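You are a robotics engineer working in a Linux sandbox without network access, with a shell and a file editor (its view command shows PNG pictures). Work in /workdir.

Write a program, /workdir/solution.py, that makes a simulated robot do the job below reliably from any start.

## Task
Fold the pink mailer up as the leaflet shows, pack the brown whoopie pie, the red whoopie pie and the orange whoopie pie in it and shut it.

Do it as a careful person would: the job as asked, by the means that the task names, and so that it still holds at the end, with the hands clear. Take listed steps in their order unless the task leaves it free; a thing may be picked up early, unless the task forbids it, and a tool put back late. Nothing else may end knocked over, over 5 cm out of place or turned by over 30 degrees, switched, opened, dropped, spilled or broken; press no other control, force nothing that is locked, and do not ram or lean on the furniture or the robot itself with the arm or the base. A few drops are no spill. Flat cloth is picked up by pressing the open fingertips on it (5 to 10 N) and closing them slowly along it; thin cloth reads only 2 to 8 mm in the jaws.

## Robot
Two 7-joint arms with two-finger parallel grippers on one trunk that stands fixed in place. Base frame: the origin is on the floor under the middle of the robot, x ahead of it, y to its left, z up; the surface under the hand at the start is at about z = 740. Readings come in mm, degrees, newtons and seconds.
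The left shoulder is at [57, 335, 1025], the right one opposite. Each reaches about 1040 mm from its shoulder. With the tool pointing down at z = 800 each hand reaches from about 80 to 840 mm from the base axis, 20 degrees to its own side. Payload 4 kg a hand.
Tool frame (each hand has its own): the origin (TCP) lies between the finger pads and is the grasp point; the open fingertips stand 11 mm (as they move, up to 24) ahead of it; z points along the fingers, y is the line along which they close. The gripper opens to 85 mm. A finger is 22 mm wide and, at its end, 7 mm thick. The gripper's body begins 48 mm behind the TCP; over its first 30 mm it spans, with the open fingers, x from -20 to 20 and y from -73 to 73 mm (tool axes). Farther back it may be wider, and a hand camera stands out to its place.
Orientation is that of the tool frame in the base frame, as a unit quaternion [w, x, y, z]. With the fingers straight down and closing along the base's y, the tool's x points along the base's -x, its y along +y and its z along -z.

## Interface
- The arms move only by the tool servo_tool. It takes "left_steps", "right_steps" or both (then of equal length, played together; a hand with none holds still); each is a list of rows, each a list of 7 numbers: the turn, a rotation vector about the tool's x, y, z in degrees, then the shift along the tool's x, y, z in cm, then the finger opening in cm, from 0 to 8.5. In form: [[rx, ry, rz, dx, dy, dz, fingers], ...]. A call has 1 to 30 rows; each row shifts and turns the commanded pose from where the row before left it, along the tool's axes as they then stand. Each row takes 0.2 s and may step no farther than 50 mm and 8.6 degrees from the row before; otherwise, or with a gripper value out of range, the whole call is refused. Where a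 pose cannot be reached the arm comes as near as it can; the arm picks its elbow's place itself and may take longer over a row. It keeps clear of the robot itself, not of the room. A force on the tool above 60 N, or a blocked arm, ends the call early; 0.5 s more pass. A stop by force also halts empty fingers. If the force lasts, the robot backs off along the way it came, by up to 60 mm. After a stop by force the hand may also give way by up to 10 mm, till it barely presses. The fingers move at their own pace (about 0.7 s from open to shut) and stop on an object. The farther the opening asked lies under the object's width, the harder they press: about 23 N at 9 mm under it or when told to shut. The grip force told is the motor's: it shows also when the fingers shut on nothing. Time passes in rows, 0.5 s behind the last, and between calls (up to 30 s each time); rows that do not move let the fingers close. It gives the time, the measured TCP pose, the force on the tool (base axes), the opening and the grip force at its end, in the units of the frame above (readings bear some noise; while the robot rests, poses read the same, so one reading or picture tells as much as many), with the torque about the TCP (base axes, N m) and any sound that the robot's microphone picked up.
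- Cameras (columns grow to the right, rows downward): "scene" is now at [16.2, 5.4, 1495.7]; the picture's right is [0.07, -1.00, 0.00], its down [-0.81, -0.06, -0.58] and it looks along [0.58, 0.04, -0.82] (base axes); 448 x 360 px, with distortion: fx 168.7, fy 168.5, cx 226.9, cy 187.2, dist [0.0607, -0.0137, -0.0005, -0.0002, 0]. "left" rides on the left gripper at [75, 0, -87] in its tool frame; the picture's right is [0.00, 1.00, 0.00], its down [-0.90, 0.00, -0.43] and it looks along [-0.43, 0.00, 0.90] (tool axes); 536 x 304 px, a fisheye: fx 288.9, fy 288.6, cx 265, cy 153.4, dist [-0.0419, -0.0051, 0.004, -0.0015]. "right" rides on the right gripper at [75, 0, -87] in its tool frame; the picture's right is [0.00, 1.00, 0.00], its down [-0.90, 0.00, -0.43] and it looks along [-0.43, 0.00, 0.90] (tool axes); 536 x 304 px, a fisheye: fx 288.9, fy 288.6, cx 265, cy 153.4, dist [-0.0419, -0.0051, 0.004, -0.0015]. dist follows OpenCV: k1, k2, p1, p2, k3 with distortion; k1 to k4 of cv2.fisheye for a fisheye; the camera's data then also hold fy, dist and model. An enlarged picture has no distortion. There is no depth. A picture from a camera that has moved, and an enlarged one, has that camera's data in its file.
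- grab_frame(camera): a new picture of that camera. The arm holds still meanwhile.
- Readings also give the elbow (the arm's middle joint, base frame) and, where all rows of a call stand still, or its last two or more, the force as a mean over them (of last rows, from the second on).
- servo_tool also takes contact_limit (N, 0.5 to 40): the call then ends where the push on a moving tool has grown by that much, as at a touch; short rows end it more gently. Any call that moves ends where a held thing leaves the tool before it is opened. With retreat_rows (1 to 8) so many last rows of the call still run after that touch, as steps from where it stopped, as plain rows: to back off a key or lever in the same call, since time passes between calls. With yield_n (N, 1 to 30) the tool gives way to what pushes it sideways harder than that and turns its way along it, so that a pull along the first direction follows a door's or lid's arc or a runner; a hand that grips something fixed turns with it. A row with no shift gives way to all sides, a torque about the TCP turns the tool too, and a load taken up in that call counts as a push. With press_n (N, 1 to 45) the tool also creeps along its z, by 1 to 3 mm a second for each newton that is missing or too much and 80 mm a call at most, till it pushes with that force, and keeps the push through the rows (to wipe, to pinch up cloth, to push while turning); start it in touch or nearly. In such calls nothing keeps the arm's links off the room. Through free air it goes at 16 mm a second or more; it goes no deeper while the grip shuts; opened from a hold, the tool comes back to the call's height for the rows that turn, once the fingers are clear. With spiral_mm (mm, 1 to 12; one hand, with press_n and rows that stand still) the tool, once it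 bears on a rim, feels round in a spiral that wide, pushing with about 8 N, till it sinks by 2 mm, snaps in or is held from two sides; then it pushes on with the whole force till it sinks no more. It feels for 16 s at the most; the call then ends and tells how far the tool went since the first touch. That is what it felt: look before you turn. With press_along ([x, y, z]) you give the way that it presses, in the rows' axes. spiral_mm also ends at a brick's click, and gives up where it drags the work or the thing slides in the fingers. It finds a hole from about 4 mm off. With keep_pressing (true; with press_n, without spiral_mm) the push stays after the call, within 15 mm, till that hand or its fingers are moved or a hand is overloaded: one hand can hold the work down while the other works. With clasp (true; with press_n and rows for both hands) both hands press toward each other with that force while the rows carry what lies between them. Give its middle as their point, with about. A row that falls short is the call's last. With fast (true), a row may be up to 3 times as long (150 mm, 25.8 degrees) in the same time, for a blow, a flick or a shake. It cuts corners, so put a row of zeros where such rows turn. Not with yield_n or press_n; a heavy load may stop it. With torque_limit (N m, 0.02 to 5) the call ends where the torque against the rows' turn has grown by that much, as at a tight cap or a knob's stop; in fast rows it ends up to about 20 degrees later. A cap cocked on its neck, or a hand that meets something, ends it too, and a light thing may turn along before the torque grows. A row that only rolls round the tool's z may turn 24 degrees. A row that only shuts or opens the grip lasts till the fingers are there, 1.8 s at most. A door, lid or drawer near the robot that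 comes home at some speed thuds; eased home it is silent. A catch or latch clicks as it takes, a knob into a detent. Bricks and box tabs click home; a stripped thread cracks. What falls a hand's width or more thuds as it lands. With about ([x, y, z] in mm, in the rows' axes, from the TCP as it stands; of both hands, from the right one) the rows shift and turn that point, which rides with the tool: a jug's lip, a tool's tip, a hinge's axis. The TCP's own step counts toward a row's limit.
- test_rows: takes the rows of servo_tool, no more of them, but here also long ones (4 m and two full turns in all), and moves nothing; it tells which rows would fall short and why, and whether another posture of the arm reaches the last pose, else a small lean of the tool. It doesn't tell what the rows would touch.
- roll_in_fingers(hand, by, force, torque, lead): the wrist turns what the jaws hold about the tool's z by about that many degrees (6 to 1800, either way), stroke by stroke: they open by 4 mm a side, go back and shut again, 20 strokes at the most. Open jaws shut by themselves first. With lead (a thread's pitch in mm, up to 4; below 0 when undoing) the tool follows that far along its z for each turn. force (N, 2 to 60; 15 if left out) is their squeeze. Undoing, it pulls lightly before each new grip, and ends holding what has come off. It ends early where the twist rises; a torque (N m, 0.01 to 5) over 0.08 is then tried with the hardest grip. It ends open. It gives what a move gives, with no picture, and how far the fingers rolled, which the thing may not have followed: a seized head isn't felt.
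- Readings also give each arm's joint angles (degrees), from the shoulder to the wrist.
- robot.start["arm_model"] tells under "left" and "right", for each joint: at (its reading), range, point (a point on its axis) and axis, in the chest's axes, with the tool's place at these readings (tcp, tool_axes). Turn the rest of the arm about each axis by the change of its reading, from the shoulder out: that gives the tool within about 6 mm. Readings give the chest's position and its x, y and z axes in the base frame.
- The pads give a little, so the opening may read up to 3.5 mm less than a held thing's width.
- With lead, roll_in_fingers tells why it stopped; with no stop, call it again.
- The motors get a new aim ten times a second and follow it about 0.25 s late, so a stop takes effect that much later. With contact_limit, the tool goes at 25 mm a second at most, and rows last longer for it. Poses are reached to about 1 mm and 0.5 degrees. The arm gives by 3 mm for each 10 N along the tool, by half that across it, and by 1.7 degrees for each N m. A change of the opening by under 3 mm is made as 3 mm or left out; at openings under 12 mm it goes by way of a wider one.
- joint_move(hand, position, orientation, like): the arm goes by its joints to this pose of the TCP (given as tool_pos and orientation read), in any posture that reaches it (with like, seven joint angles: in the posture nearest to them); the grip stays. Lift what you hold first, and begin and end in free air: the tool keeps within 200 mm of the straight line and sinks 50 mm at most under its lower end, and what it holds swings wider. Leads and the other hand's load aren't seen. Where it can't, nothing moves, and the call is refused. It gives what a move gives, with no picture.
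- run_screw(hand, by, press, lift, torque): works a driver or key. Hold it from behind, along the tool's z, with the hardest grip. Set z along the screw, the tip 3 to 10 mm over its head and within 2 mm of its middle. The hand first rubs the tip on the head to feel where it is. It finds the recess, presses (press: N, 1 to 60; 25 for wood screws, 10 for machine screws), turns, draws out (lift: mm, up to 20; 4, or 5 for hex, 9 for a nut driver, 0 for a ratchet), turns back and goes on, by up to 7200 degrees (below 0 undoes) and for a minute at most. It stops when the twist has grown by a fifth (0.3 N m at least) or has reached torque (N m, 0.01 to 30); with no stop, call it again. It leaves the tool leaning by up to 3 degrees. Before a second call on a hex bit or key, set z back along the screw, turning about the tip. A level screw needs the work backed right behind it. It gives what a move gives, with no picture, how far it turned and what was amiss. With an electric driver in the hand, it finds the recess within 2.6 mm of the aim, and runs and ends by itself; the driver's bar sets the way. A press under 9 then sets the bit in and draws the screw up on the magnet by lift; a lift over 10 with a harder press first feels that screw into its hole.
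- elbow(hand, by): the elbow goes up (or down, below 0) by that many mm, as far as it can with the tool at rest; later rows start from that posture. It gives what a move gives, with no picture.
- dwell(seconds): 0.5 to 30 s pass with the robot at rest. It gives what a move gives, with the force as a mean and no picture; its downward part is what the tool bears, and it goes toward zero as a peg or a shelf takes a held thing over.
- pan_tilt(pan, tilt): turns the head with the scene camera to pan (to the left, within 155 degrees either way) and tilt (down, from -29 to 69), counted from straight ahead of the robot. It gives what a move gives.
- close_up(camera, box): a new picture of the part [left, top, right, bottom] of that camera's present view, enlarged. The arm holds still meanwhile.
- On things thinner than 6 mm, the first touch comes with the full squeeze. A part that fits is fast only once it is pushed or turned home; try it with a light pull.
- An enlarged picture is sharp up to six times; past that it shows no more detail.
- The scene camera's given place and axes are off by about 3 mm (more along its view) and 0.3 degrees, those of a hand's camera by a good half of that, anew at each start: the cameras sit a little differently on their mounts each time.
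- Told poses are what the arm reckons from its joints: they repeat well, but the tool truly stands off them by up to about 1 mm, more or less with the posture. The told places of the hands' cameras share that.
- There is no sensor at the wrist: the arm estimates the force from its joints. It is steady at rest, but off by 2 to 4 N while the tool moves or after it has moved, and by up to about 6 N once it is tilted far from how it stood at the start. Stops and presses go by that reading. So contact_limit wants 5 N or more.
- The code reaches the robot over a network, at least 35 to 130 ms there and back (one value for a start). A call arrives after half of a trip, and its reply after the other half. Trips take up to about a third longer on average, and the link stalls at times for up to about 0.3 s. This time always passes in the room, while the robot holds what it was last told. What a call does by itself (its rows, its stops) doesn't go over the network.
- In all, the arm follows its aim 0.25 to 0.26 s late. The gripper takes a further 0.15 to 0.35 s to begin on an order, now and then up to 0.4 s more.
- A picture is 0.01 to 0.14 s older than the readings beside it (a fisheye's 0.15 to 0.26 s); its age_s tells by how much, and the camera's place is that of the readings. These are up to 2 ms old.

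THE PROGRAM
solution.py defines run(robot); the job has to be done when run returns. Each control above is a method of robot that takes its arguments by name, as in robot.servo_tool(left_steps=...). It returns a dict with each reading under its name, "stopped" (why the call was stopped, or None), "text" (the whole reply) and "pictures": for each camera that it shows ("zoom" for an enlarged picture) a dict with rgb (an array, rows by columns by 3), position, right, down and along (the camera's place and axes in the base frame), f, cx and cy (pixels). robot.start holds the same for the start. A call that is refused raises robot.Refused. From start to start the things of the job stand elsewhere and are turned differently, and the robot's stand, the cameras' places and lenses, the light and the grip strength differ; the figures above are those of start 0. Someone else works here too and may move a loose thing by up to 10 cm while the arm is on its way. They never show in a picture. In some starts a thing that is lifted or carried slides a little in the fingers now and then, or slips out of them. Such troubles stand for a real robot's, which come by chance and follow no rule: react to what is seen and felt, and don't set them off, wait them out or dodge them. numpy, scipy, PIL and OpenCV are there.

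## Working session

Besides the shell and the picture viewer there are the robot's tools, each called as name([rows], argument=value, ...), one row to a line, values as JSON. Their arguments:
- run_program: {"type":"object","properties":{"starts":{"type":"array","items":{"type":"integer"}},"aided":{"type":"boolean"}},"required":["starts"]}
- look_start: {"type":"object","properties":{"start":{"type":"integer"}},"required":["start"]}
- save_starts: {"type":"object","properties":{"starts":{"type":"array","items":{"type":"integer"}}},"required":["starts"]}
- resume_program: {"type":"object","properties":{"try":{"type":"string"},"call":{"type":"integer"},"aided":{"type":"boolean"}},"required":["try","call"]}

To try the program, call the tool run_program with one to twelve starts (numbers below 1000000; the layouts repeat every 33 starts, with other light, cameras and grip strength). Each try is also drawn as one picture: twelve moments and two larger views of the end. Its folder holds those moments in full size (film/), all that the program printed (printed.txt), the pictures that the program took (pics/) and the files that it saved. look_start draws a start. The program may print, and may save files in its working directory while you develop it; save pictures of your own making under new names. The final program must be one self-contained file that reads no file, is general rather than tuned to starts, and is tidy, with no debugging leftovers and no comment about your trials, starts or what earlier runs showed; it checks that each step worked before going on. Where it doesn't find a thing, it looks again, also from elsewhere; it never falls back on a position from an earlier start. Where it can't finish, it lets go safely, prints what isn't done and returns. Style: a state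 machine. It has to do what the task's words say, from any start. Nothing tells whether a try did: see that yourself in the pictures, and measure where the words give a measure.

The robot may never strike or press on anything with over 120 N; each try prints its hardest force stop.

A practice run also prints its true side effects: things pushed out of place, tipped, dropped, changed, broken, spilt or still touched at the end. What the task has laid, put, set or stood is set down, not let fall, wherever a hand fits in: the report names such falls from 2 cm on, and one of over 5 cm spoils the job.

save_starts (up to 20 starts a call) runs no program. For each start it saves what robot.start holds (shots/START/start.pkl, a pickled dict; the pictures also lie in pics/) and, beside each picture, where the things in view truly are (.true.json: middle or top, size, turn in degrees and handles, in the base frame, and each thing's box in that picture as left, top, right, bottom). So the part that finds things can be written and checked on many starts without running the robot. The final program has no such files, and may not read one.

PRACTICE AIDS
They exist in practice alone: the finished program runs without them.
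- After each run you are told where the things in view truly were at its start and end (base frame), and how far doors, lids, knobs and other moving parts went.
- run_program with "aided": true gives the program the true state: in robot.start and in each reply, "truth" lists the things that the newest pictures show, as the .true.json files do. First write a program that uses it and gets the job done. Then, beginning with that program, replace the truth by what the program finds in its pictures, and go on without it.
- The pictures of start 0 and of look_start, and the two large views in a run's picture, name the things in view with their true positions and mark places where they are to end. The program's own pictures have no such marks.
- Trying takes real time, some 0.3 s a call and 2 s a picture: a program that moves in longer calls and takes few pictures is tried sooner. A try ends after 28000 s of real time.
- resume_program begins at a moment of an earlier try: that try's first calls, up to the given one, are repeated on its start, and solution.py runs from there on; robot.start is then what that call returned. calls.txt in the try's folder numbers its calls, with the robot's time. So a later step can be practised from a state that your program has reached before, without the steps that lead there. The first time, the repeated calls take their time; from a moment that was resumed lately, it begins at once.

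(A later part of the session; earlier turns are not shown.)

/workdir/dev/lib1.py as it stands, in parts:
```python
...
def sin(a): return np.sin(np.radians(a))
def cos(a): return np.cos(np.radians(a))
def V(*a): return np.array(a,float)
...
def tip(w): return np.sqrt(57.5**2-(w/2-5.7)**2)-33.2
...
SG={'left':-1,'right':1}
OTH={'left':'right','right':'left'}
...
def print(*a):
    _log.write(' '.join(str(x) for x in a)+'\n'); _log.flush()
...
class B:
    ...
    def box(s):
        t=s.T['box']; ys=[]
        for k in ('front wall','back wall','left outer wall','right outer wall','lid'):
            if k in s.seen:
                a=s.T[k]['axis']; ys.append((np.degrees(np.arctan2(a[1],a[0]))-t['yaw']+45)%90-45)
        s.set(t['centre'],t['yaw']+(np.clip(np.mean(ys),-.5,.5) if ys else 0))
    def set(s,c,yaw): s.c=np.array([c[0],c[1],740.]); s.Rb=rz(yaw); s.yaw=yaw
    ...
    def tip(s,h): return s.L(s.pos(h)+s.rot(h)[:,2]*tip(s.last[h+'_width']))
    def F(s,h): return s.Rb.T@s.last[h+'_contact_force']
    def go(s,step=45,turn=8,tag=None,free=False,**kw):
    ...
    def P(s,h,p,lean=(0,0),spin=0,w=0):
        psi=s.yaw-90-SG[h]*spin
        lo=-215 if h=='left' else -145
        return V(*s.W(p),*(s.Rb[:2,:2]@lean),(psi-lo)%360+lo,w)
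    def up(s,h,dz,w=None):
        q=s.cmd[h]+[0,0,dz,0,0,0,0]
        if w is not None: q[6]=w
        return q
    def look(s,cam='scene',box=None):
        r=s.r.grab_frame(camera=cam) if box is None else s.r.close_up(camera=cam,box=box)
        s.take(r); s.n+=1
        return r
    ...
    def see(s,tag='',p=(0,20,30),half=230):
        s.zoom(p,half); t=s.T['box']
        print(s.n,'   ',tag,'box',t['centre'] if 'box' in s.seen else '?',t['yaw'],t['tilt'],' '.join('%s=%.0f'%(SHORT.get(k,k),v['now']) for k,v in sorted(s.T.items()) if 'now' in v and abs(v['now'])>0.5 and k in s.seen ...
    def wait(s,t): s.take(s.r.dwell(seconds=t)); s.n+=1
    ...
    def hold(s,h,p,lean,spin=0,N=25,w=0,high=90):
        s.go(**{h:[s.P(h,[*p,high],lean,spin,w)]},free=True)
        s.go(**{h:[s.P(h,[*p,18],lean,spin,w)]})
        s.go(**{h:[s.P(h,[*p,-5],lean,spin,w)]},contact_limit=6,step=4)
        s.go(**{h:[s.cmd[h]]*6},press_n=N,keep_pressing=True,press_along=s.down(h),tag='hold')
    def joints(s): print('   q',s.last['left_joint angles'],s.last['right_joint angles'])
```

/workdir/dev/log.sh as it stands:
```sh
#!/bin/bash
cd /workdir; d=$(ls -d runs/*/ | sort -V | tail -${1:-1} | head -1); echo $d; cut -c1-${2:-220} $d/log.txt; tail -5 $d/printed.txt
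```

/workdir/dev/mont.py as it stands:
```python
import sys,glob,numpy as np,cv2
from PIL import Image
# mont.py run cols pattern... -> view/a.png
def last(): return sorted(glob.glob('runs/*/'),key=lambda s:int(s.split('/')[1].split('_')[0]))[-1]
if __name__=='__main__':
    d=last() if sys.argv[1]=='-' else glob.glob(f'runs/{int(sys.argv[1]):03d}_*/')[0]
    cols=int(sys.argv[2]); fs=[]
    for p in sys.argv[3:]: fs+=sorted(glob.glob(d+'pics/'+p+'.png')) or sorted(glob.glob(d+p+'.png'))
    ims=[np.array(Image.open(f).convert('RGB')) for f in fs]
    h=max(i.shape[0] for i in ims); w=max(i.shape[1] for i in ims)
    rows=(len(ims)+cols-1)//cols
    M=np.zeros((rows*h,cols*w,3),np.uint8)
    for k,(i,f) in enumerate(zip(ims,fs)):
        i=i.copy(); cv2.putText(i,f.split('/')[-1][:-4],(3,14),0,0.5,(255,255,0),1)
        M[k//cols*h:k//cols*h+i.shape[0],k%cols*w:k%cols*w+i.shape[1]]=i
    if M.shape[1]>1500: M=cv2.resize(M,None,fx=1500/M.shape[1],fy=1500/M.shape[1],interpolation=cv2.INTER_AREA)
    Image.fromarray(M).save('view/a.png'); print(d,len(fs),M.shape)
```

run_program(starts=[17], aided=true)

```text
start 17: the program ran to its end; ended at 98 s after 61 calls; force stops 0; side effects: pie box is still touched; picture: runs/022_start17/film.png
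truly, at the start (base frame, mm): pink mailer middle [457.0, -144.0, 741.0], turned -88.0 degrees; brown whoopie pie middle [658.0, 90.0, 766.0], turned 121.0 degrees; pink mailer inside top [461.0, -144.0, 743.0], turned -88.0 degrees; red whoopie pie middle [599.0, 150.0, 766.0], turned 135.0 degrees; orange whoopie pie middle [540.0, 209.0, 766.0], turned 149.0 degrees; berry cream round middle [670.0, 328.0, 750.0], turned 90.0 degrees; pink mailer right outer wall middle [461.0, -277.0, 741.0], turned to -0.0 degrees (shut 90.0, open 0.0); pink mailer right back ear middle [539.0, -265.0, 741.0], turned to 0.0 degrees (shut 90.0, open 0.0); pink mailer right wall top middle [461.0, -309.0, 741.0], turned to -0.0 degrees (shut 90.0, open 0.0); serving board middle [599.0, 150.0, 745.0], turned 135.0 degrees; vanilla cream round middle [671.0, 412.0, 750.0], turned 90.0 degrees; pink mailer back wall middle [538.0, -142.0, 741.0], turned to -0.0 degrees (shut 90.0, open 0.0); pink mailer right inner wall middle [462.0, -341.0, 741.0], turned to -0.0 degrees (shut 90.0, open 0.0); pink mailer right front ear middle [381.0, -269.0, 741.0], turned to -0.0 degrees (shut 90.0, open 0.0); pink mailer right lid wing middle [620.0, -253.0, 741.0], turned to 0.0 degrees (shut 90.0, open 0.0); pink mailer front wall middle [377.0, -147.0, 741.0], turned to 0.0 degrees (shut 90.0, open 0.0)
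truly, at the end (base frame, mm): pink mailer middle [459.0, -146.0, 741.0], turned -89.0 degrees; brown whoopie pie middle [658.0, 90.0, 766.0], turned 121.0 degrees; pink mailer inside top [463.0, -146.0, 743.0], turned -89.0 degrees; red whoopie pie middle [599.0, 150.0, 766.0], turned 135.0 degrees; orange whoopie pie middle [540.0, 209.0, 766.0], turned 149.0 degrees; pink mailer left outer wall middle [456.0, -14.0, 742.0], turned to 0.3 degrees (shut 90.0, open 0.0); pink mailer left front ear middle [377.0, -26.0, 742.0], turned to 0.0 degrees (shut 90.0, open 0.0); pink mailer left wall top middle [455.0, 18.0, 742.0], turned to -0.0 degrees (shut 90.0, open 0.0); pink mailer back wall middle [539.0, -145.0, 742.0], turned to -0.0 degrees (shut 90.0, open 0.0); pink mailer left inner wall middle [454.0, 50.0, 742.0], turned to -0.0 degrees (shut 90.0, open 0.0); pink mailer left back ear middle [535.0, -22.0, 742.0], turned to 0.1 degrees (shut 90.0, open 0.0); pink mailer lid middle [617.0, -143.0, 751.0], turned to 10.7 degrees (shut 90.0, open 0.0); pink mailer left lid wing middle [615.0, -30.0, 751.0], turned to -0.0 degrees (shut 90.0, open 0.0); pink mailer front wall middle [378.0, -148.0, 742.0], turned to 0.8 degrees (shut 90.0, open 0.0); pink mailer tuck flap middle [691.0, -141.0, 765.0], turned to 0.4 degrees (shut 90.0, open 0.0); pink mailer right back ear middle [540.0, -267.0, 742.0], turned to 0.0 degrees (shut 90.0, open 0.0)
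truly, parts that move: pink mailer right outer wall turns from 90 (shut) to 0 (open) degrees: -0 at the start, -0 to 0.3 on the way, 0.1 at the end; pink mailer right back ear turns from 90 (shut) to 0 (open) degrees: 0 at the start, 0 to 0 on the way, 0 at the end; pink mailer right wall top turns from 90 (shut) to 0 (open) degrees: -0 at the start, -0 to -0 on the way, -0 at the end; pink mailer back wall turns from 90 (shut) to 0 (open) degrees: -0 at the start, -0 to 11.3 on the way, -0 at the end; pink mailer right inner wall turns from 90 (shut) to 0 (open) degrees: -0 at the start, -0 to -0 on the way, -0 at the end; pink mailer right front ear turns from 90 (shut) to 0 (open) degrees: -0 at the start, -0 to -0 on the way, 0 at the end; pink mailer right lid wing turns from 90 (shut) to 0 (open) degrees: 0 at the start, 0 to 0 on the way, -0 at the end; pink mailer front wall turns from 90 (shut) to 0 (open) degrees: 0 at the start, 0 to 0.9 on the way, 0.8 at the end
```

```bash
cd /workdir && dev/log.sh 1 300; python3 dev/mont.py - 4 '*zoom'
```

```text
runs/022_start17/
5 hold r t6 tip [-20.4  12.4   3.7] err [ 0.1 -0.1 -1.4] F [ 4.6 -8.  38.1] w 0.0 21.8 q7 149.4 
preload left d -7.0 f0 0.6 f 12.4 [ -29.5 -121.8   -1. ]
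12 lift l t22 tip [-28.7 -87.8  47.7] err [-0.6  0.4  1. ] F [ 0.9 -2.5  0. ] w 0.0 21.7 q7 -83.4 
14      box [459.0, -144.0, 741.0] -89.0 0 F=1
  overfold 146.4 [ 1.9 -1.9  1.9]
17     over box [459.0, -144.0, 741.0] -89.0 0 F=1
22     front done box [458.0, -144.0, 742.0] -89.0 0 
28 hold l t60 tip [-87.6 -24.5  10.8] err [ 0.1 -0.2 -1. ] F [-6.6 -3.8 39.2] w 0.0 17.0 q7 68.4 
preload right d -4.6 f0 -1.6 f 7.0 [-39.3 267.4  -0.2]
35 2 204 r t69 tip [-37.9 267.2   6. ] err [ 2.   4.5 -0.7] F [ 1.   5.4 -2.3] w 0.0 21.7 q7 -104.0 
36      box [458.0, -145.0, 741.0] -89.0 0 B=1 F=1 Lid=1
37 5 204 r t70 tip [-37.8 266.   17.5] err [2.2 4.  0.2] F [ 1.5  6.4 -0.5] w 0.0 21.7 q7 -104.0 
38      box [458.0, -146.0, 741.0] -89.0 0 B=3 F=1 Lid=3 Tuck=1
39 10 203 r t72 tip [-37.8 263.2  35.7] err [2.1 4.4 0.9] F [1.6 7.2 0. ] w 0.0 21.8 q7 -104.1 
40      box [458.0, -146.0, 741.0] -89.0 0 B=5 F=1 Lid=6 Tuck=2
41 20 201 r t74 tip [-37.4 252.7  70.4] err [2.5 4.9 2. ] F [2.4 8.1 2.2] w 0.0 21.6 q7 -104.1 
42      box [458.0, -146.0, 741.0] -89.0 0 B=10 F=1 Lid=12 Tuck=5
43 30 200 r t75 tip [-37.2 235.2 101.7] err [2.8 3.6 2.2] F [1.2 6.2 2.2] w 0.0 21.5 q7 -104.2 
44      box [458.0, -146.0, 741.0] -89.0 0 B=11 F=1 Lid=23 Tuck=7
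45 45 195 r t76 tip [-40.  195.8 137.5] err [ 0.  -0.3  0.1] F [-0.1 -0.4  0.2] w 0.0 21.7 q7 -104.7 
46      box [458.0, -146.0, 741.0] -89.0 0 F=1 Lid=11
47 60 190 r t78 tip [-39.  153.3 164.5] err [1.  0.  0.4] F [ 0.3  0.9 -1.4] w 0.0 21.5 q7 -105.4 
48      box [458.0, -146.0, 741.0] -89.0 0 F=1 Lid=11
49 75 180 r t80 tip [-39.  104.9 173.2] err [ 1.   0.1 -0.1] F [ 0.5 -0.7 -0.8] w 0.0 21.5 q7 -105.1 
50      box [458.0, -146.0, 741.0] -89.0 0 F=1 Lid=11
51 85 150 r t81 tip [-39.7  71.9 149.1] err [0.4 0.7 0.2] F [ 0.2 -0.5 -0.2] w 0.0 22.4 q7 -105.2 
52      box [458.0, -146.0, 741.0] -89.0 0 F=1 Lid=11
53 90 100 r t84 tip [-40.1  58.5  99.4] err [0.1 0.3 0. ] F [-0.  -0.3 -0.1] w 0.0 22.0 q7 -104.3 
54      box [458.0, -146.0, 741.0] -89.0 0 F=1 Lid=11
55 90 47 r t85 tip [-40.1  58.3  45.9] err [ 0.1  0.2 -0.5] F [-0.9 -1.4  0.2] w 0.0 22.1 q7 -103.1 
56      box [458.0, -146.0, 741.0] -89.0 0 F=1 Lid=11
  overfold 145.8 [-0.1 -0.9  0.3]
58     over box [458.0, -146.0, 741.0] -89.0 0 F=1 Lid=11
61     back done box [459.0, -146.0, 741.0] -89.0 0 F=1 Lid=11
runs/022_start17/ 16 (1199, 1500, 3)
```

```bash
cd /workdir
cat > dev/s1.py <<'E'
R,L='right','left'
def cage(b,turn,goal,diag):
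    b.look(); b.box(); c0=b.c.copy(); y0=b.yaw
    def at(m,z): return {h:[b.P(h,[SG[h]*(154+m),SG[h]*diag*(64+m),z],(0,0),180)] for h in H}
    b.go(**at(12,70),free=True); b.go(**at(12,10))
    b.go(**at(12,0),step=4)
    b.go(**at(1,0),step=4,tag='in')
    way={h:[] for h in H}; n=int(max(abs(turn)/4,np.linalg.norm(V(*goal,740)-c0)/12,1))
    for k in range(1,n+1):
        b.set(c0+(V(*goal,740)-c0)*k/n,y0+turn*k/n)
        for h in H: way[h]+=at(1,0)[h]
    b.go(**way,tag='moved')
    b.go(**{h:at(6,0)[h]+at(12,70)[h] for h in H},free=True)
    b.see('want %s %.1f'%(goal,y0+turn)); b.box()
def preload(b,h,at,N):
    b.go(**{h:[at(9,45)]},free=True); b.go(**{h:[at(9,8)]}); b.go(**{h:[at(9,-1.8),at(5,-1.8)]},step=4)
    n=at(1,0)[:3]-at(0,0)[:3]; f0=b.last[h+'_contact_force']@n; d=5
    while d>-20:
        f=b.last[h+'_contact_force']@n
        if f>N-.7: break
        d-=np.clip((N-f)/1.4,1,4); b.go(**{h:[at(d,-1.8)]},step=2)
    print('preload',h,'d %.1f f0 %.1f f %.1f'%(d,f0,f),b.tip(h))
    return d
def wall(b,h,s,X,th,r,lean,spin,half,side=0):
    y=51.5+r*cos(th)+1.5*sin(th)+half*cos(lean); z=1.5+r*sin(th)-1.5*cos(th)-half*sin(lean)
    return b.P(h,[X,s*y,z],(side,s*lean),spin)
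def wall_angle(b,h,s,lean,half):
    t=b.tip(h); y=s*t[1]-half*cos(lean)-51.5; z=t[2]+half*sin(lean)-1.5
    return np.degrees(np.arctan2(z,y)+np.arcsin(1.5/np.hypot(y,z)))
def overfold(b,h,s,X,lean,spin,half,goal=146):
    th=goal
    b.go(**{h:[wall(b,h,s,X,a,47,lean,spin,half) for a in np.linspace(100,goal,6)]},step=10)
    for _ in range(4):
        a=wall_angle(b,h,s,lean,half); print('  overfold %.1f'%a,b.F(h))
        if a>goal-1 or np.linalg.norm(b.F(h))>26: break
        th+=min(6,(goal-a)*1.4); b.go(**{h:[wall(b,h,s,X,th,47,lean,spin,half)]},step=3)
    b.see('over'); b.wait(8)
    b.go(**{h:[wall(b,h,s,X,a,47,lean,spin,half) for a in np.linspace(goal,75,6)]},step=15)
def back(b):
    ln=(62,-10)
    b.go(left=[b.P(L,[-40,-95,60],(-25,0),90)],right=[b.P(R,[130,222,60],ln,90)],free=True,tag='pre'); b.joints()
    b.go(left=[b.P(L,[-40,-95,8],(-25,0),90)],right=[b.P(R,[115,222,13],ln,90)])
    b.go(left=[b.P(L,[-40,-95,-7],(-25,0),90)],step=3,tag='seesaw'); b.see()
    b.go(right=[b.P(R,[68,226,13],ln,90)],step=15,tag='under')
    b.go(left=[b.P(L,[-40,-95,15],(-25,0),90)],step=4); b.see('rest')
    b.hold(L,(-88,-25),(-50,0),90,N=35,high=50); b.see('held'); b.box()
    def arc(th,r,X,ln,off=11): return b.P(R,[X,51.5+r*cos(th)+off*sin(th),1.5+r*sin(th)-off*cos(th)],ln,90)
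    for th,r,X,l in ((15,175,68,ln),(30,175,68,ln),(50,170,68,(62,0)),(70,165,68,(55,10)),(85,160,60,(40,20)),(90,100,20,(15,30)),(90,47,-40,(0,30))):
        b.go(right=[arc(th,r,X,l,11 if th<60 else 8)],step=15,tag='%d %d'%(th,r)); b.see()
    overfold(b,R,1,-40,20,90,6.5)
    b.see('back done')
    b.go(left=[b.up(L,60)],right=[b.up(R,0)+[20,0,0,0,0,0,0]],free=True)
    b.go(right=[b.up(R,220)],left=[b.P(L,[-200,-50,150],(-30,0),0)],free=True)
    b.see('free'); b.box()
def main(b):
    b.look(); b.box()
    cage(b,-90-b.yaw,(397,-180),-1)
    back(b)
E
cat dev/lib1.py dev/s1.py > solution.py
```

```text
(no output)
```

run_program(starts=[17], aided=true)

```text
start 17: the program ran to its end; ended at 61 s after 46 calls; force stops 0; side effects: none; picture: runs/023_start17/film.png
truly, at the start (base frame, mm): pink mailer middle [457.0, -144.0, 741.0], turned -88.0 degrees; brown whoopie pie middle [658.0, 90.0, 766.0], turned 121.0 degrees; pink mailer inside top [461.0, -144.0, 743.0], turned -88.0 degrees; red whoopie pie middle [599.0, 150.0, 766.0], turned 135.0 degrees; orange whoopie pie middle [540.0, 209.0, 766.0], turned 149.0 degrees; berry cream round middle [670.0, 328.0, 750.0], turned 90.0 degrees; pink mailer right outer wall middle [461.0, -277.0, 741.0], turned to -0.0 degrees (shut 90.0, open 0.0); pink mailer right back ear middle [539.0, -265.0, 741.0], turned to 0.0 degrees (shut 90.0, open 0.0); pink mailer right wall top middle [461.0, -309.0, 741.0], turned to -0.0 degrees (shut 90.0, open 0.0); serving board middle [599.0, 150.0, 745.0], turned 135.0 degrees; vanilla cream round middle [671.0, 412.0, 750.0], turned 90.0 degrees; pink mailer back wall middle [538.0, -142.0, 741.0], turned to -0.0 degrees (shut 90.0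, open 0.0); pink mailer right inner wall middle [462.0, -341.0, 741.0], turned to -0.0 degrees (shut 90.0, open 0.0); pink mailer right front ear middle [381.0, -269.0, 741.0], turned to -0.0 degrees (shut 90.0, open 0.0); pink mailer right lid wing middle [620.0, -253.0, 741.0], turned to 0.0 degrees (shut 90.0, open 0.0); pink mailer front wall middle [377.0, -147.0, 741.0], turned to 0.0 degrees (shut 90.0, open 0.0)
truly, at the end (base frame, mm): pink mailer middle [390.0, -184.0, 741.0], turned -92.0 degrees; brown whoopie pie middle [658.0, 90.0, 766.0], turned 121.0 degrees; pink mailer inside top [394.0, -184.0, 743.0], turned -92.0 degrees; red whoopie pie middle [599.0, 150.0, 766.0], turned 135.0 degrees; orange whoopie pie middle [540.0, 209.0, 766.0], turned 149.0 degrees; pink mailer tuck flap middle [408.0, -184.0, 919.0], turned to 1.1 degrees (shut 90.0, open 0.0); pink mailer left lid wing middle [439.0, -73.0, 849.0], turned to -13.3 degrees (shut 90.0, open 0.0); pink mailer left inner wall middle [397.0, 12.0, 742.0], turned to 0.0 degrees (shut 90.0, open 0.0); pink mailer left wall top middle [396.0, -19.0, 742.0], turned to 0.1 degrees (shut 90.0, open 0.0); pink mailer left front ear middle [316.0, -58.0, 741.0], turned to 0.0 degrees (shut 90.0, open 0.0); pink mailer left outer wall middle [395.0, -51.0, 742.0], turned to 0.1 degrees (shut 90.0, open 0.0); pink mailer lid middle [430.0, -185.0, 847.0], turned to 20.0 degrees (shut 90.0, open 0.0); pink mailer left back ear middle [451.0, -64.0, 769.0], turned to -9.9 degrees (shut 90.0, open 0.0); pink mailer right lid wing middle [421.0, -297.0, 846.0], turned to 14.4 degrees (shut 90.0, open 0.0); pink mailer back wall middle [443.0, -186.0, 771.0], turned to 86.9 degrees (shut 90.0, open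 0.0); pink mailer front wall middle [310.0, -181.0, 741.0], turned to -1.3 degrees (shut 90.0, open 0.0)
truly, parts that move: pink mailer right outer wall turns from 90 (shut) to 0 (open) degrees: -0 at the start, -0 to -0 on the way, 0 at the end; pink mailer right back ear turns from 90 (shut) to 0 (open) degrees: 0 at the start, -23.9 to 0.1 on the way, -23.9 at the end; pink mailer right wall top turns from 90 (shut) to 0 (open) degrees: -0 at the start, -0 to -0 on the way, 0 at the end; pink mailer back wall turns from 90 (shut) to 0 (open) degrees: -0 at the start, -0.1 to 145 on the way, 86.9 at the end; pink mailer right inner wall turns from 90 (shut) to 0 (open) degrees: -0 at the start, -0 to -0 on the way, 0 at the end; pink mailer right front ear turns from 90 (shut) to 0 (open) degrees: -0 at the start, -0 to 0.9 on the way, 0.7 at the end; pink mailer right lid wing turns from 90 (shut) to 0 (open) degrees: 0 at the start, 0 to 30.5 on the way, 14.4 at the end; pink mailer front wall turns from 90 (shut) to 0 (open) degrees: 0 at the start, -2.5 to 0 on the way, -1.3 at the end
```

```bash
cd /workdir && dev/log.sh 1 300; python3 dev/mont.py - 4 '*zoom'
```

```text
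runs/023_start17/
6 in l t10 tip [-154.4   63.8    0.3] err [ 0.6 -1.   0.3] F [-0.4  0.1  0.8] w 0.0 21.7 q7 -48.7 
6 in r t10 tip [155.9 -64.9   0.4] err [0.8 0.1 0.4] F [1.  0.6 0.4] w 0.0 22.2 q7 -13.3 
7 moved l t11 tip [-154.3   64.1    0.4] err [ 0.7 -0.9  0.4] F [-0.8  0.3  0.2] w 0.0 20.9 q7 -55.3 
7 moved r t11 tip [155.8 -64.3   0.9] err [0.7 0.6 0.9] F [ 1.6  0.2 -0.3] w 0.0 21.6 q7 -10.9 
10     want (397, -180) -90.0 box [400.0, -181.0, 742.0] -89.0 0 Rfe=1
11 pre l t17 tip [-40.8 -94.8  59.8] err [-0.8  0.2 -0.2] F [-0.2  0.9  0.5] w 0.0 21.6 q7 -4.1 
11 pre r t17 tip [131.6 222.3  58.5] err [ 1.5  0.2 -1.4] F [-2.  -1.5  1.8] w 0.0 21.6 q7 108.2 
   q [28.0, 42.2, -38.2, 111.4, 42.5, 15.5, -4.1] [-54.6, 86.6, -67.3, 71.8, 10.1, 61.2, 108.2]
13 seesaw l t20 tip [-40.2 -95.2  -6.8] err [-0.2 -0.1  0.2] F [2.  1.1 4.4] w 0.0 21.5 q7 -7.7 
14      box [397.0, -181.0, 759.0] -89.0 18 F=-2 Rfe=1
15 under r t22 tip [ 67.8 225.9  12.8] err [-0.1 -0.1 -0.3] F [-1.1 -0.4  1.9] w 0.0 22.2 q7 108.9 
17     rest box [397.0, -181.0, 756.0] -89.0 15 F=-2 Rfe=1 Rw=1
21 hold l t29 tip [-86.6 -23.9  11.8] err [ 0.5  1.2 -2.7] F [-4.  -3.1 34.5] w 0.0 16.9 q7 10.8 
22     held box [394.0, -181.0, 754.0] -90.0 7 B=8 F=-2 Lbe=6 Lo=8 Lid=3 Rw=12
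23 15 175 r t31 tip [ 68.  223.2  35.6] err [ 0.  -0.3 -0.7] F [-2.3  0.  -0.5] w 0.0 21.4 q7 107.9 
24      box [392.0, -182.0, 759.0] -91.0 10 B=11 F=-2 Lbe=8 Lo=10 Lid=5 Rw=16
25 30 175 r t32 tip [ 69.  208.2  78.7] err [ 1.1 -0.4 -1. ] F [-0.4  1.1 -0.2] w 0.0 21.8 q7 105.3 
26      box [391.0, -182.0, 764.0] -92.0 13 B=13 F=-1 Lbe=11 Lo=13 Lid=13 Rw=30
27 50 170 r t34 tip [ 68.1 168.4 124.1] err [ 0.2 -0.9 -0.7] F [-1.9  0.  -2.2] w 0.0 21.9 q7 98.3 
28      box [390.0, -183.0, 761.0] -92.0 11 B=16 F=-1 Lbe=8 Lo=11 Lid=40 Rw=14
29 70 165 r t36 tip [ 68.  115.6 154. ] err [-0.   0.   0.2] F [-2.1  2.2  0.7] w 0.0 22.1 q7 89.9 
30      box [390.0, -185.0, 741.0] -92.0 0 B=45 F=-1 Lbe=1 Lo=1 Lid=37 Rw=14 Tuck=2
31 85 160 r t37 tip [ 59.9  73.5 160.2] err [-0.  -0.1  0. ] F [-0.7  0.3  1.4] w 0.0 21.8 q7 79.5 
32      box [390.0, -185.0, 741.0] -92.0 0 B=59 F=-1 Lbe=1 Lo=1 Lid=36 Rw=14 Tuck=2
33 90 100 r t39 tip [ 19.5  60.4 102.2] err [-0.4  0.9  0.7] F [0.6 1.8 2.2] w 0.0 21.2 q7 63.0 
34      box [390.0, -185.0, 741.0] -92.0 0 B=62 F=-1 Lbe=1 Lo=1 Lid=48 Rw=14 Tuck=1
35 90 47 r t41 tip [-39.2  60.9  49.6] err [0.8 1.3 1.1] F [2.  2.9 1.5] w 0.0 21.7 q7 51.3 
36      box [390.0, -185.0, 741.0] -92.0 0 B=86 F=-1 Lbe=1 Lo=1 Lid=24 Rw=14 Tuck=1
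  overfold 139.8 [0.1 4.5 9.4]
  overfold 142.9 [ 0.3  2.8 13.5]
  overfold 146.2 [ 1.5  3.  15.6]
40     over box [390.0, -185.0, 741.0] -92.0 0 B=143 F=-1 Lbe=-17 Lw=-26 Lid=14 Rbe=-17 Tuck=1
43     back done box [390.0, -185.0, 741.0] -92.0 0 B=88 F=-1 Lbe=-10 Lw=-13 Lid=20 Rw=14 Tuck=1
46     free box [390.0, -184.0, 741.0] -92.0 0 B=87 F=-1 Lbe=-10 Lw=-13 Lid=20 Rw=14 Tuck=1
runs/023_start17/ 14 (1199, 1500, 3)
```

View /workdir/view/a.png

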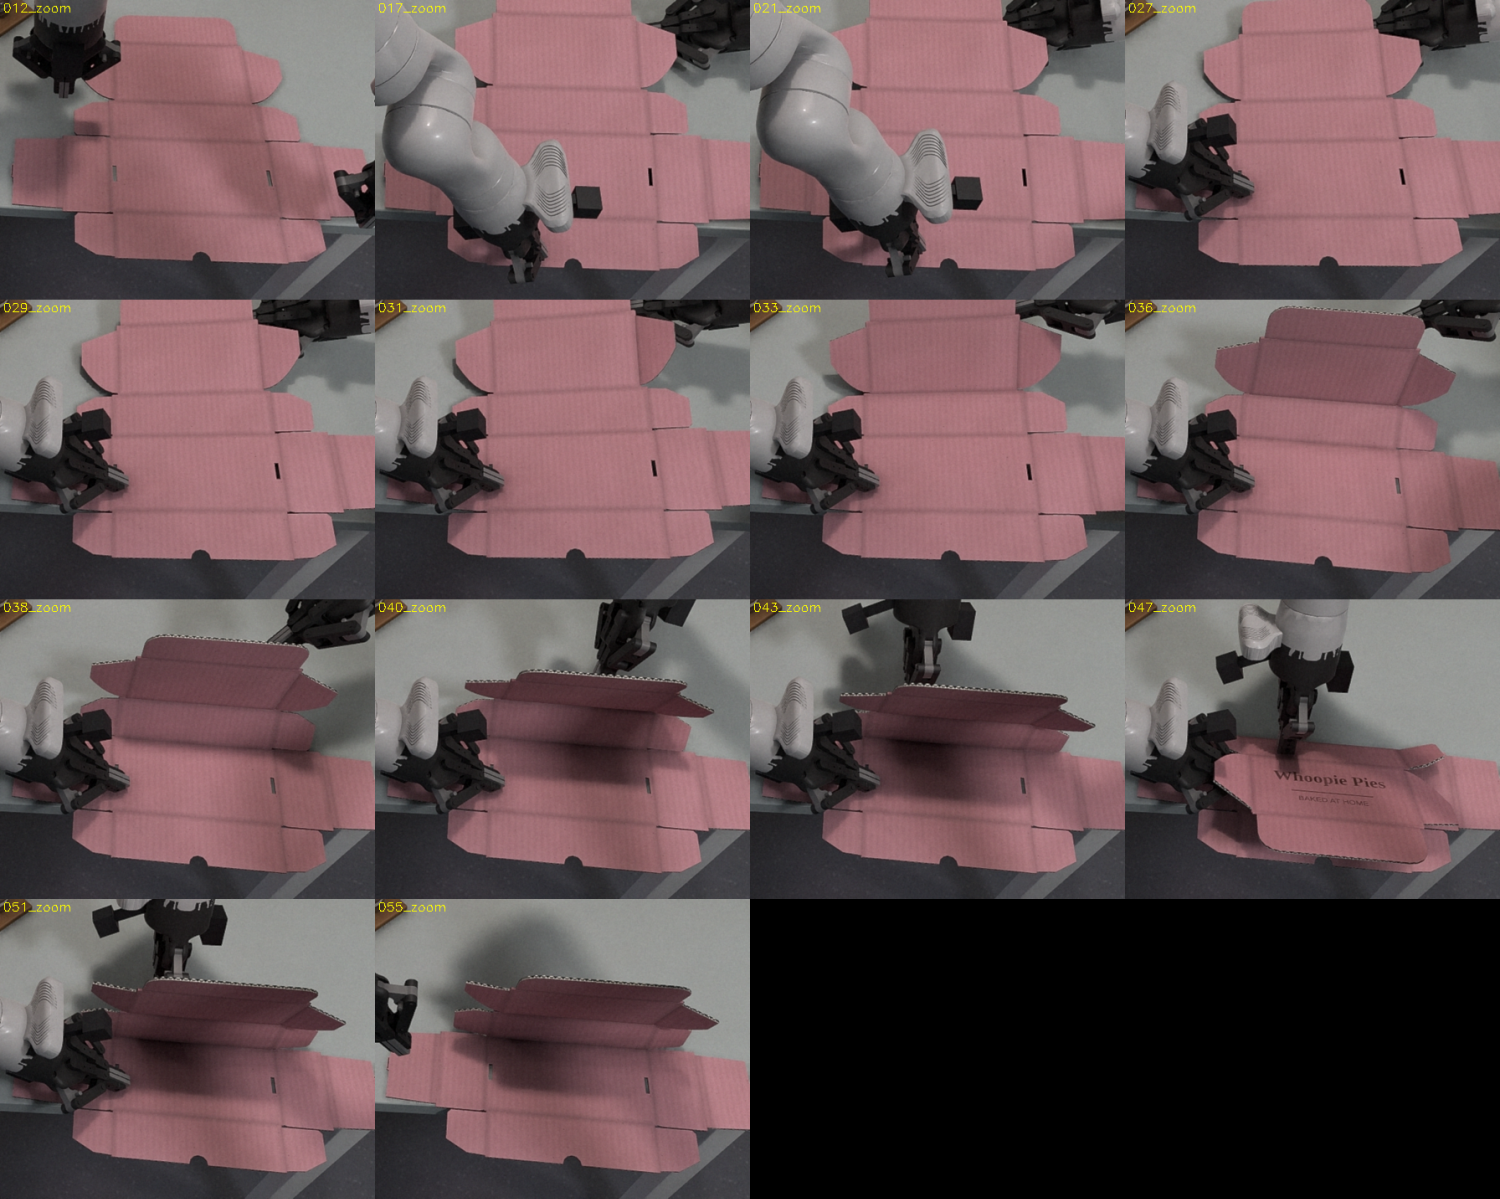

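```bash
cd /workdir
python3 - <<'E'
s=open('/workdir/dev/s1.py').read()
a=s.index('def back(b)')
s=s[:a]+'''def back(b):
    ln=(55,-5); sp=180
    b.go(left=[b.P(L,[-30,-95,60],(-25,0),90)],right=[b.P(R,[130,228,60],ln,sp)],free=True)
    b.go(left=[b.P(L,[-30,-95,8],(-25,0),90)],right=[b.P(R,[115,228,10],ln,sp)])
    b.go(left=[b.P(L,[-30,-95,-6],(-25,0),90)],step=3,tag='seesaw')
    b.go(right=[b.P(R,[64,228,10],ln,sp)],step=15,tag='under')
    b.go(left=[b.P(L,[-30,-95,15],(-25,0),90)],step=4)
    b.hold(L,(0,-5),(-40,-10),0,N=30,high=40); b.see('held'); b.box()
    def arc(th,r,X,ln,off): return b.P(R,[X,51.5+r*cos(th)+off*sin(th),1.5+r*sin(th)-off*cos(th)],ln,sp)
    for th,r,X,l in ((15,177,64,ln),(30,177,64,ln),(50,177,64,(55,5)),(70,170,60,(50,15)),(90,165,55,(45,20))):
        b.go(right=[arc(th,r,X,l,12)],step=15); b.see('%d'%th)
    b.go(right=[arc(70,165,55,(45,25),12),arc(35,165,55,(45,25),12),b.P(R,[150,190,100],(45,25),sp)],step=25); b.see('rel')
    b.go(left=[b.up(L,40)])
    b.hold(L,(-185,-10),(-25,0),0,N=35,high=50); b.see('held'); b.box()
    X=-60
    b.go(right=[b.P(R,[130,140,40],(40,35),sp),b.P(R,[130,125,25],(30,45),sp)],tag='in'); b.see('in'); b.joints()
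def main(b):
    b.look(); b.box()
    cage(b,-90-b.yaw,(397,-180),-1)
    back(b)
'''
open('/workdir/dev/s1.py','w').write(s)
E
python3 - <<'E'
import re
s=open('/workdir/dev/s1.py').read()
s=s.replace("""    b.go(right=[b.P(R,[130,140,40],(40,35),sp),b.P(R,[130,125,25],(30,45),sp)],tag='in'); b.see('in'); b.joints()
""","")
open('/workdir/dev/s1.py','w').write(s)
E
cat dev/lib1.py dev/s1.py > solution.py
```

```text
(no output)
```

run_program(starts=[17], aided=true)

```text
start 17: the program ran to its end; ended at 49 s after 38 calls; force stops 0; side effects: pie box left inner is still touched; picture: runs/024_start17/film.png
truly, at the start (base frame, mm): pink mailer middle [457.0, -144.0, 741.0], turned -88.0 degrees; brown whoopie pie middle [658.0, 90.0, 766.0], turned 121.0 degrees; pink mailer inside top [461.0, -144.0, 743.0], turned -88.0 degrees; red whoopie pie middle [599.0, 150.0, 766.0], turned 135.0 degrees; orange whoopie pie middle [540.0, 209.0, 766.0], turned 149.0 degrees; berry cream round middle [670.0, 328.0, 750.0], turned 90.0 degrees; pink mailer right outer wall middle [461.0, -277.0, 741.0], turned to -0.0 degrees (shut 90.0, open 0.0); pink mailer right back ear middle [539.0, -265.0, 741.0], turned to 0.0 degrees (shut 90.0, open 0.0); pink mailer right wall top middle [461.0, -309.0, 741.0], turned to -0.0 degrees (shut 90.0, open 0.0); serving board middle [599.0, 150.0, 745.0], turned 135.0 degrees; vanilla cream round middle [671.0, 412.0, 750.0], turned 90.0 degrees; pink mailer back wall middle [538.0, -142.0, 741.0], turned to -0.0 degrees (shut 90.0, open 0.0); pink mailer right inner wall middle [462.0, -341.0, 741.0], turned to -0.0 degrees (shut 90.0, open 0.0); pink mailer right front ear middle [381.0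, -269.0, 741.0], turned to -0.0 degrees (shut 90.0, open 0.0); pink mailer right lid wing middle [620.0, -253.0, 741.0], turned to 0.0 degrees (shut 90.0, open 0.0); pink mailer front wall middle [377.0, -147.0, 741.0], turned to 0.0 degrees (shut 90.0, open 0.0)
truly, at the end (base frame, mm): pink mailer middle [401.0, -177.0, 742.0], turned -84.0 degrees; brown whoopie pie middle [658.0, 90.0, 766.0], turned 121.0 degrees; pink mailer inside top [405.0, -176.0, 743.0], turned -84.0 degrees; red whoopie pie middle [599.0, 150.0, 766.0], turned 135.0 degrees; orange whoopie pie middle [540.0, 209.0, 766.0], turned 149.0 degrees; pink mailer left inner wall middle [381.0, 19.0, 741.0], turned to 0.8 degrees (shut 90.0, open 0.0); pink mailer left wall top middle [384.0, -13.0, 741.0], turned to -0.7 degrees (shut 90.0, open 0.0); pink mailer left outer wall middle [388.0, -45.0, 741.0], turned to -0.1 degrees (shut 90.0, open 0.0); pink mailer right lid wing middle [549.0, -275.0, 807.0], turned to 0.0 degrees (shut 90.0, open 0.0); pink mailer left back ear middle [462.0, -48.0, 758.0], turned to 0.3 degrees (shut 90.0, open 0.0); pink mailer left front ear middle [310.0, -63.0, 742.0], turned to 0.0 degrees (shut 90.0, open 0.0); pink mailer right back ear middle [486.0, -291.0, 758.0], turned to 0.1 degrees (shut 90.0, open 0.0); pink mailer left lid wing middle [527.0, -50.0, 807.0], turned to 0.0 degrees (shut 90.0, open 0.0); pink mailer tuck flap middle [597.0, -157.0, 853.0], turned to 1.4 degrees (shut 90.0, open 0.0); pink mailer lid middle [538.0, -163.0, 807.0], turned to 0.8 degrees (shut 90.0, open 0.0); pink mailer back wall middle [475.0, -169.0, 759.0], turned to 36.8 degrees (shut 90.0, open 0.0)
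truly, parts that move: pink mailer right outer wall turns from 90 (shut) to 0 (open) degrees: -0 at the start, -0 to 0.1 on the way, 0.1 at the end; pink mailer right back ear turns from 90 (shut) to 0 (open) degrees: 0 at the start, 0 to 0.1 on the way, 0.1 at the end; pink mailer right wall top turns from 90 (shut) to 0 (open) degrees: -0 at the start, -0 to -0 on the way, 0 at the end; pink mailer back wall turns from 90 (shut) to 0 (open) degrees: -0 at the start, -0.2 to 86.4 on the way, 36.8 at the end; pink mailer right inner wall turns from 90 (shut) to 0 (open) degrees: -0 at the start, -0 to -0 on the way, 0 at the end; pink mailer right front ear turns from 90 (shut) to 0 (open) degrees: -0 at the start, -0 to 0.9 on the way, 0.7 at the end; pink mailer right lid wing turns from 90 (shut) to 0 (open) degrees: 0 at the start, 0 to 0 on the way, 0 at the end; pink mailer front wall turns from 90 (shut) to 0 (open) degrees: 0 at the start, -2.6 to 0 on the way, 0 at the end
```

```bash
cd /workdir && dev/log.sh 1 300; python3 dev/mont.py - 4 '*zoom'
```

```text
runs/024_start17/
6 in l t10 tip [-154.4   63.8    0.3] err [ 0.6 -1.   0.3] F [-0.4  0.1  0.8] w 0.0 21.7 q7 -48.7 
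6 in r t10 tip [155.9 -64.9   0.4] err [0.8 0.1 0.4] F [1.  0.6 0.4] w 0.0 22.2 q7 -13.3 
7 moved l t11 tip [-154.3   64.1    0.4] err [ 0.7 -0.9  0.4] F [-0.8  0.3  0.2] w 0.0 20.9 q7 -55.3 
7 moved r t11 tip [155.8 -64.3   0.9] err [0.7 0.6 0.9] F [ 1.6  0.2 -0.3] w 0.0 21.6 q7 -10.9 
10     want (397, -180) -90.0 box [400.0, -181.0, 742.0] -89.0 0 Rfe=1
13 seesaw l t19 tip [-29.9 -94.3  -4.6] err [0.2 0.6 1.4] F [ 0.7 -0.9  3.6] w 0.0 21.6 q7 -9.5 
14 under r t21 tip [ 63.8 228.2  10.6] err [-0.2  0.4  0.6] F [-1.2 -0.8  2.9] w 0.0 21.7 q7 33.6 
19 hold l t31 tip [ 0.5 -3.3  6.6] err [-0.5  0.6 -3.9] F [-8.4 -3.5 31.3] w 0.0 21.2 q7 72.4 
20     held box [399.0, -177.0, 741.0] -86.0 0 B=8 Lid=5 Rfe=1
22     15 box [401.0, -178.0, 741.0] -85.0 0 B=14 Lid=10 Rfe=1
24     30 box [402.0, -177.0, 741.0] -84.0 0 B=29 Lid=11 Rfe=1 Tuck=1
26     50 box [402.0, -177.0, 741.0] -84.0 0 B=47 Lid=10 Rfe=1 Tuck=2
28     70 box [402.0, -177.0, 741.0] -84.0 0 B=66 Lid=9 Rfe=1 Tuck=2
30     90 box [402.0, -178.0, 741.0] -84.0 0 B=86 Lid=8 Tuck=2
32     rel box [402.0, -178.0, 741.0] -84.0 0 B=37 Lid=1 Rfe=1
37 hold l t49 tip [-185.3  -10.     3.2] err [-0.3 -0.2 -1.9] F [-6.7 -5.  35.7] w 0.0 21.4 q7 52.4 
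38     held box [401.0, -177.0, 742.0] -84.0 0 B=37 Li=1 Lt=-1 Lid=1 Tuck=1
runs/024_start17/ 9 (899, 1500, 3)
```

```bash
cd /workdir && python3 - <<'E'
s=open('/workdir/dev/s1.py').read()
a=s.index('def back(b)')
s=s[:a]+'''def back(b):
    ln=(78,0); sp=180; hl=(-20,-52)
    b.go(left=[b.P(L,[-30,-95,70],hl,90)],right=[b.P(R,[130,230,80],ln,sp)],free=True)
    b.go(left=[b.P(L,[-30,-95,14],hl,90)],right=[b.P(R,[115,222,48],ln,sp)])
    b.go(left=[b.P(L,[-30,-95,-12],hl,90)],step=3,tag='seesaw'); b.see(); b.joints()
    b.go(right=[b.P(R,[64,222,48],ln,sp)],step=15,tag='under')
    b.go(left=[b.P(L,[-30,-95,15],hl,90)],step=4)
    b.hold(L,(0,-18),hl,90,N=30,high=40); b.see('held'); b.box()
    def arc(th,r,X,ln,off): return b.P(R,[X,51.5+r*cos(th)+off*sin(th),1.5+r*sin(th)-off*cos(th)],ln,sp)
    b.go(right=[arc(th,r,X,l,12) for th,r,X,l in ((25,177,64,ln),(40,177,64,ln),(55,177,64,(70,5)),(70,170,60,(60,10)),(85,165,55,(50,20)),(92,120,35,(30,25)))],step=15); b.see('92')
    b.go(right=[wall(b,R,1,0,90,47,28,180,11)],step=15,tag='down'); b.see('down')
    overfold(b,R,1,0,20,180,11)
    b.go(left=[b.up(L,40)],right=[b.up(R,0)+[20,0,0,0,0,0,0]],free=True)
    b.go(right=[b.P(R,[200,100,120],(30,10),180),b.P(R,[200,15,120],(45,-5),0)],left=[b.P(L,[0,-130,80],(0,-50),0)],free=True)
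    b.see('free'); b.box()
def front(b):
    b.hold(R,(80,16),(45,-5),0,N=30,high=70); b.see('held'); b.box()
    X=45
    b.go(left=[b.P(L,[X,-135,30],(0,-50),0),b.P(L,[X,-135,-22],(0,-50),0),wall(b,L,-1,X,-14,50,50,0,11)])
    b.go(left=[wall(b,L,-1,X,a,50,min(50,95-.7*a),0,11) for a in range(-10,91,10)],step=6,tag='up'); b.see('90'); b.box()
    overfold(b,L,-1,X,20,0,11)
    b.go(left=[b.P(L,[0,-90,40],(0,-20),0)],right=[b.up(R,90)],free=True); b.see('front done'); b.box()
def shove(b,d):
    b.go(left=[b.P(L,[0,-80,15],(0,0),0,85)],right=[b.P(R,[220,0,150],(30,0),0)])
    b.go(left=[b.P(L,[0,-66+d,15],(0,0),0,85)],step=8)
    b.go(left=[b.P(L,[0,-90+d,15],(0,0),0,85),b.P(L,[-100,-90+d,130],(-30,-15),0,0)],free=True)
    b.see('shoved',(0,20+d,30)); b.box()
def ears(b,h):
    o=OTH[h]; g=SG[h]
    b.go(**{h:[b.P(h,[g*190,0,120],(g*42,0),0)]})
    b.hold(o,(-g*20,-5),(-g*30,-18),0,N=25,high=110); b.see('held'); b.box()
    for s in (1,-1):
        def at(a,r=33):
            n=V(sin(a),-s*cos(a)); c=V(100,-s*51.5)+r*V(cos(a),s*sin(a))+n*(1.5+4.8*abs(n[0])+11*abs(n[1]))
            return b.P(h,[g*c[0],c[1],16],(g*42,0),0)
        b.go(**{h:[b.P(h,[g*175,-s*90,70],(g*42,0),0),b.P(h,[g*160,-s*90,20],(g*42,0),0),at(-40)]},free=True)
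        b.go(**{h:[at(a) for a in range(-30,91,15)]},step=8); b.see('90')
        b.go(**{h:[at(a) for a in (105,120,133,145)]},step=8,tag='ear'); b.see('over'); b.wait(6)
        b.go(**{h:[at(a) for a in (120,95,70)]+[b.P(h,[g*150,-s*20,25],(g*42,0),0),b.P(h,[g*180,-s*20,70],(g*42,0),0)]},step=15); b.see('rest')
def main(b):
    b.look(); b.box()
    cage(b,-90-b.yaw,(390,-180),-1)
    back(b); front(b); shove(b,105); ears(b,R)
'''
open('/workdir/dev/s1.py','w').write(s)
E
cat dev/lib1.py dev/s1.py > solution.py
```

```text
(no output)
```

run_program(starts=[17], aided=true)

```text
start 17: the program ran to its end; ended at 71 s after 42 calls; force stops 0; side effects: pie box is still touched; picture: runs/025_start17/film.png
truly, at the start (base frame, mm): pink mailer middle [457.0, -144.0, 741.0], turned -88.0 degrees; brown whoopie pie middle [658.0, 90.0, 766.0], turned 121.0 degrees; pink mailer inside top [461.0, -144.0, 743.0], turned -88.0 degrees; red whoopie pie middle [599.0, 150.0, 766.0], turned 135.0 degrees; orange whoopie pie middle [540.0, 209.0, 766.0], turned 149.0 degrees; berry cream round middle [670.0, 328.0, 750.0], turned 90.0 degrees; pink mailer right outer wall middle [461.0, -277.0, 741.0], turned to -0.0 degrees (shut 90.0, open 0.0); pink mailer right back ear middle [539.0, -265.0, 741.0], turned to 0.0 degrees (shut 90.0, open 0.0); pink mailer right wall top middle [461.0, -309.0, 741.0], turned to -0.0 degrees (shut 90.0, open 0.0); serving board middle [599.0, 150.0, 745.0], turned 135.0 degrees; vanilla cream round middle [671.0, 412.0, 750.0], turned 90.0 degrees; pink mailer back wall middle [538.0, -142.0, 741.0], turned to -0.0 degrees (shut 90.0, open 0.0); pink mailer right inner wall middle [462.0, -341.0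, 741.0], turned to -0.0 degrees (shut 90.0, open 0.0); pink mailer right front ear middle [381.0, -269.0, 741.0], turned to -0.0 degrees (shut 90.0, open 0.0); pink mailer right lid wing middle [620.0, -253.0, 741.0], turned to 0.0 degrees (shut 90.0, open 0.0); pink mailer front wall middle [377.0, -147.0, 741.0], turned to 0.0 degrees (shut 90.0, open 0.0)
truly, at the end (base frame, mm): pink mailer middle [387.0, -186.0, 741.0], turned -91.0 degrees; brown whoopie pie middle [658.0, 90.0, 766.0], turned 121.0 degrees; pink mailer inside top [391.0, -186.0, 743.0], turned -91.0 degrees; red whoopie pie middle [599.0, 150.0, 766.0], turned 135.0 degrees; orange whoopie pie middle [540.0, 209.0, 766.0], turned 149.0 degrees; pink mailer right outer wall middle [385.0, -318.0, 741.0], turned to 0.0 degrees (shut 90.0, open 0.0); pink mailer right back ear middle [445.0, -308.0, 769.0], turned to -15.4 degrees (shut 90.0, open 0.0); pink mailer right wall top middle [385.0, -351.0, 742.0], turned to 0.0 degrees (shut 90.0, open 0.0); pink mailer front wall middle [307.0, -185.0, 741.0], turned to -1.4 degrees (shut 90.0, open 0.0); pink mailer right front ear middle [306.0, -307.0, 740.0], turned to -1.2 degrees (shut 90.0, open 0.0); pink mailer right lid wing middle [453.0, -300.0, 848.0], turned to 0.0 degrees (shut 90.0, open 0.0); pink mailer right inner wall middle [384.0, -382.0, 742.0], turned to -0.0 degrees (shut 90.0, open 0.0); pink mailer back wall middle [440.0, -187.0, 771.0], turned to 86.0 degrees (shut 90.0, open 0.0); pink mailer lid middle [455.0, -187.0, 848.0], turned to -10.2 degrees (shut 90.0, open 0.0); pink mailer left front ear middle [309.0, -63.0, 741.0], turned to 0.0 degrees (shut 90.0, open 0.0); pink mailer tuck flap middle [473.0, -187.0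, 921.0], turned to 1.2 degrees (shut 90.0, open 0.0)
truly, parts that move: pink mailer right outer wall turns from 90 (shut) to 0 (open) degrees: -0 at the start, -0 to -0 on the way, 0 at the end; pink mailer right back ear turns from 90 (shut) to 0 (open) degrees: 0 at the start, -33.9 to 0 on the way, -15.4 at the end; pink mailer right wall top turns from 90 (shut) to 0 (open) degrees: -0 at the start, -0 to -0 on the way, 0 at the end; pink mailer back wall turns from 90 (shut) to 0 (open) degrees: -0 at the start, -0.4 to 148.4 on the way, 86 at the end; pink mailer right inner wall turns from 90 (shut) to 0 (open) degrees: -0 at the start, -0 to -0 on the way, -0 at the end; pink mailer right front ear turns from 90 (shut) to 0 (open) degrees: -0 at the start, -2 to -0 on the way, -1.2 at the end; pink mailer right lid wing turns from 90 (shut) to 0 (open) degrees: 0 at the start, 0 to 0 on the way, 0 at the end; pink mailer front wall turns from 90 (shut) to 0 (open) degrees: 0 at the start, -2.4 to 0 on the way, -1.4 at the end
```

```bash
cd /workdir && dev/log.sh 1 300 | tail -n +6; python3 dev/mont.py - 5 '*zoom'
```

```text
10     want (390, -180) -90.0 box [395.0, -182.0, 742.0] -88.0 0 F=-2 Rfe=-2
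13 seesaw l t21 tip [-30.2 -94.8 -11.5] err [-0.2  0.1  0.4] F [ 1.3 -0.7  4.4] w 0.0 21.5 q7 -103.1 
14      box [389.0, -181.0, 759.0] -88.0 22 F=-2 Rfe=-1
   q [88.5, 61.5, -6.5, 113.3, 103.1, 60.1, -103.1] [-40.8, 89.0, -40.5, 51.6, -24.9, 86.1, 36.0]
15 under r t23 tip [ 64.3 222.4  48.4] err [0.3 0.4 0.3] F [-3.1 -1.7  2.9] w 0.0 21.7 q7 37.1 
20 hold l t30 tip [  0.2 -16.7   9.9] err [ 0.1  0.9 -5.9] F [-5.3 -3.6 30.3] w 0.0 21.6 q7 -96.4 
21     held box [393.0, -181.0, 741.0] -87.0 0 B=15 F=-2 Lid=10 Rfe=-1 Tuck=1
23     92 box [393.0, -182.0, 741.0] -87.0 0 B=88 F=-2 Lid=7 Rfe=-1 Tuck=1
24 down r t37 tip [-0.2 64.7 42.2] err [-0.2  1.9 -1.1] F [0.7 2.  0.6] w 0.0 17.2 q7 -20.1 
25     down box [393.0, -182.0, 741.0] -87.0 0 B=88 F=-1 Rfe=-1 Tuck=1
  overfold 136.9 [1.3 7.5 9.5]
  overfold 140.0 [ 1.2  7.9 15.4]
  overfold 142.9 [ 2.2  6.7 18.2]
  overfold 145.9 [ 2.5  6.1 22.8]
30     over box [393.0, -182.0, 741.0] -87.0 0 B=145 F=-1 Lbe=-23 Lid=-21 Rbe=-23 Rfe=-1 Tuck=1
36     free box [387.0, -186.0, 741.0] -91.0 0 B=86 F=-1 Lid=-10 Rbe=-15 Rfe=-1
40 hold r t69 tip [80.6 16.3  6.3] err [ 0.2  0.  -0.5] F [ 2.3 -3.5 29.9] w 0.0 21.8 q7 150.1 
41     held box [387.0, -186.0, 741.0] -91.0 0 B=86 F=-1 Lid=-10 Rbe=-15 Rfe=-1 Tuck=1
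   TEXT ["left hand out of reach, approached as far as the arm can: row 4 (row 4: the arm would meet the robot's body; short by 24.0 mm and 0.0 degrees)"]
[88.0, 65.3, -15.6, 79.8, 71.5, 71.2, 36.9] [-73.3, 88.3, -75.7, 121.8, 60.1, 42.6, 150.1]
ABORT
runs/025_start17/ 8 (479, 1500, 3)
```

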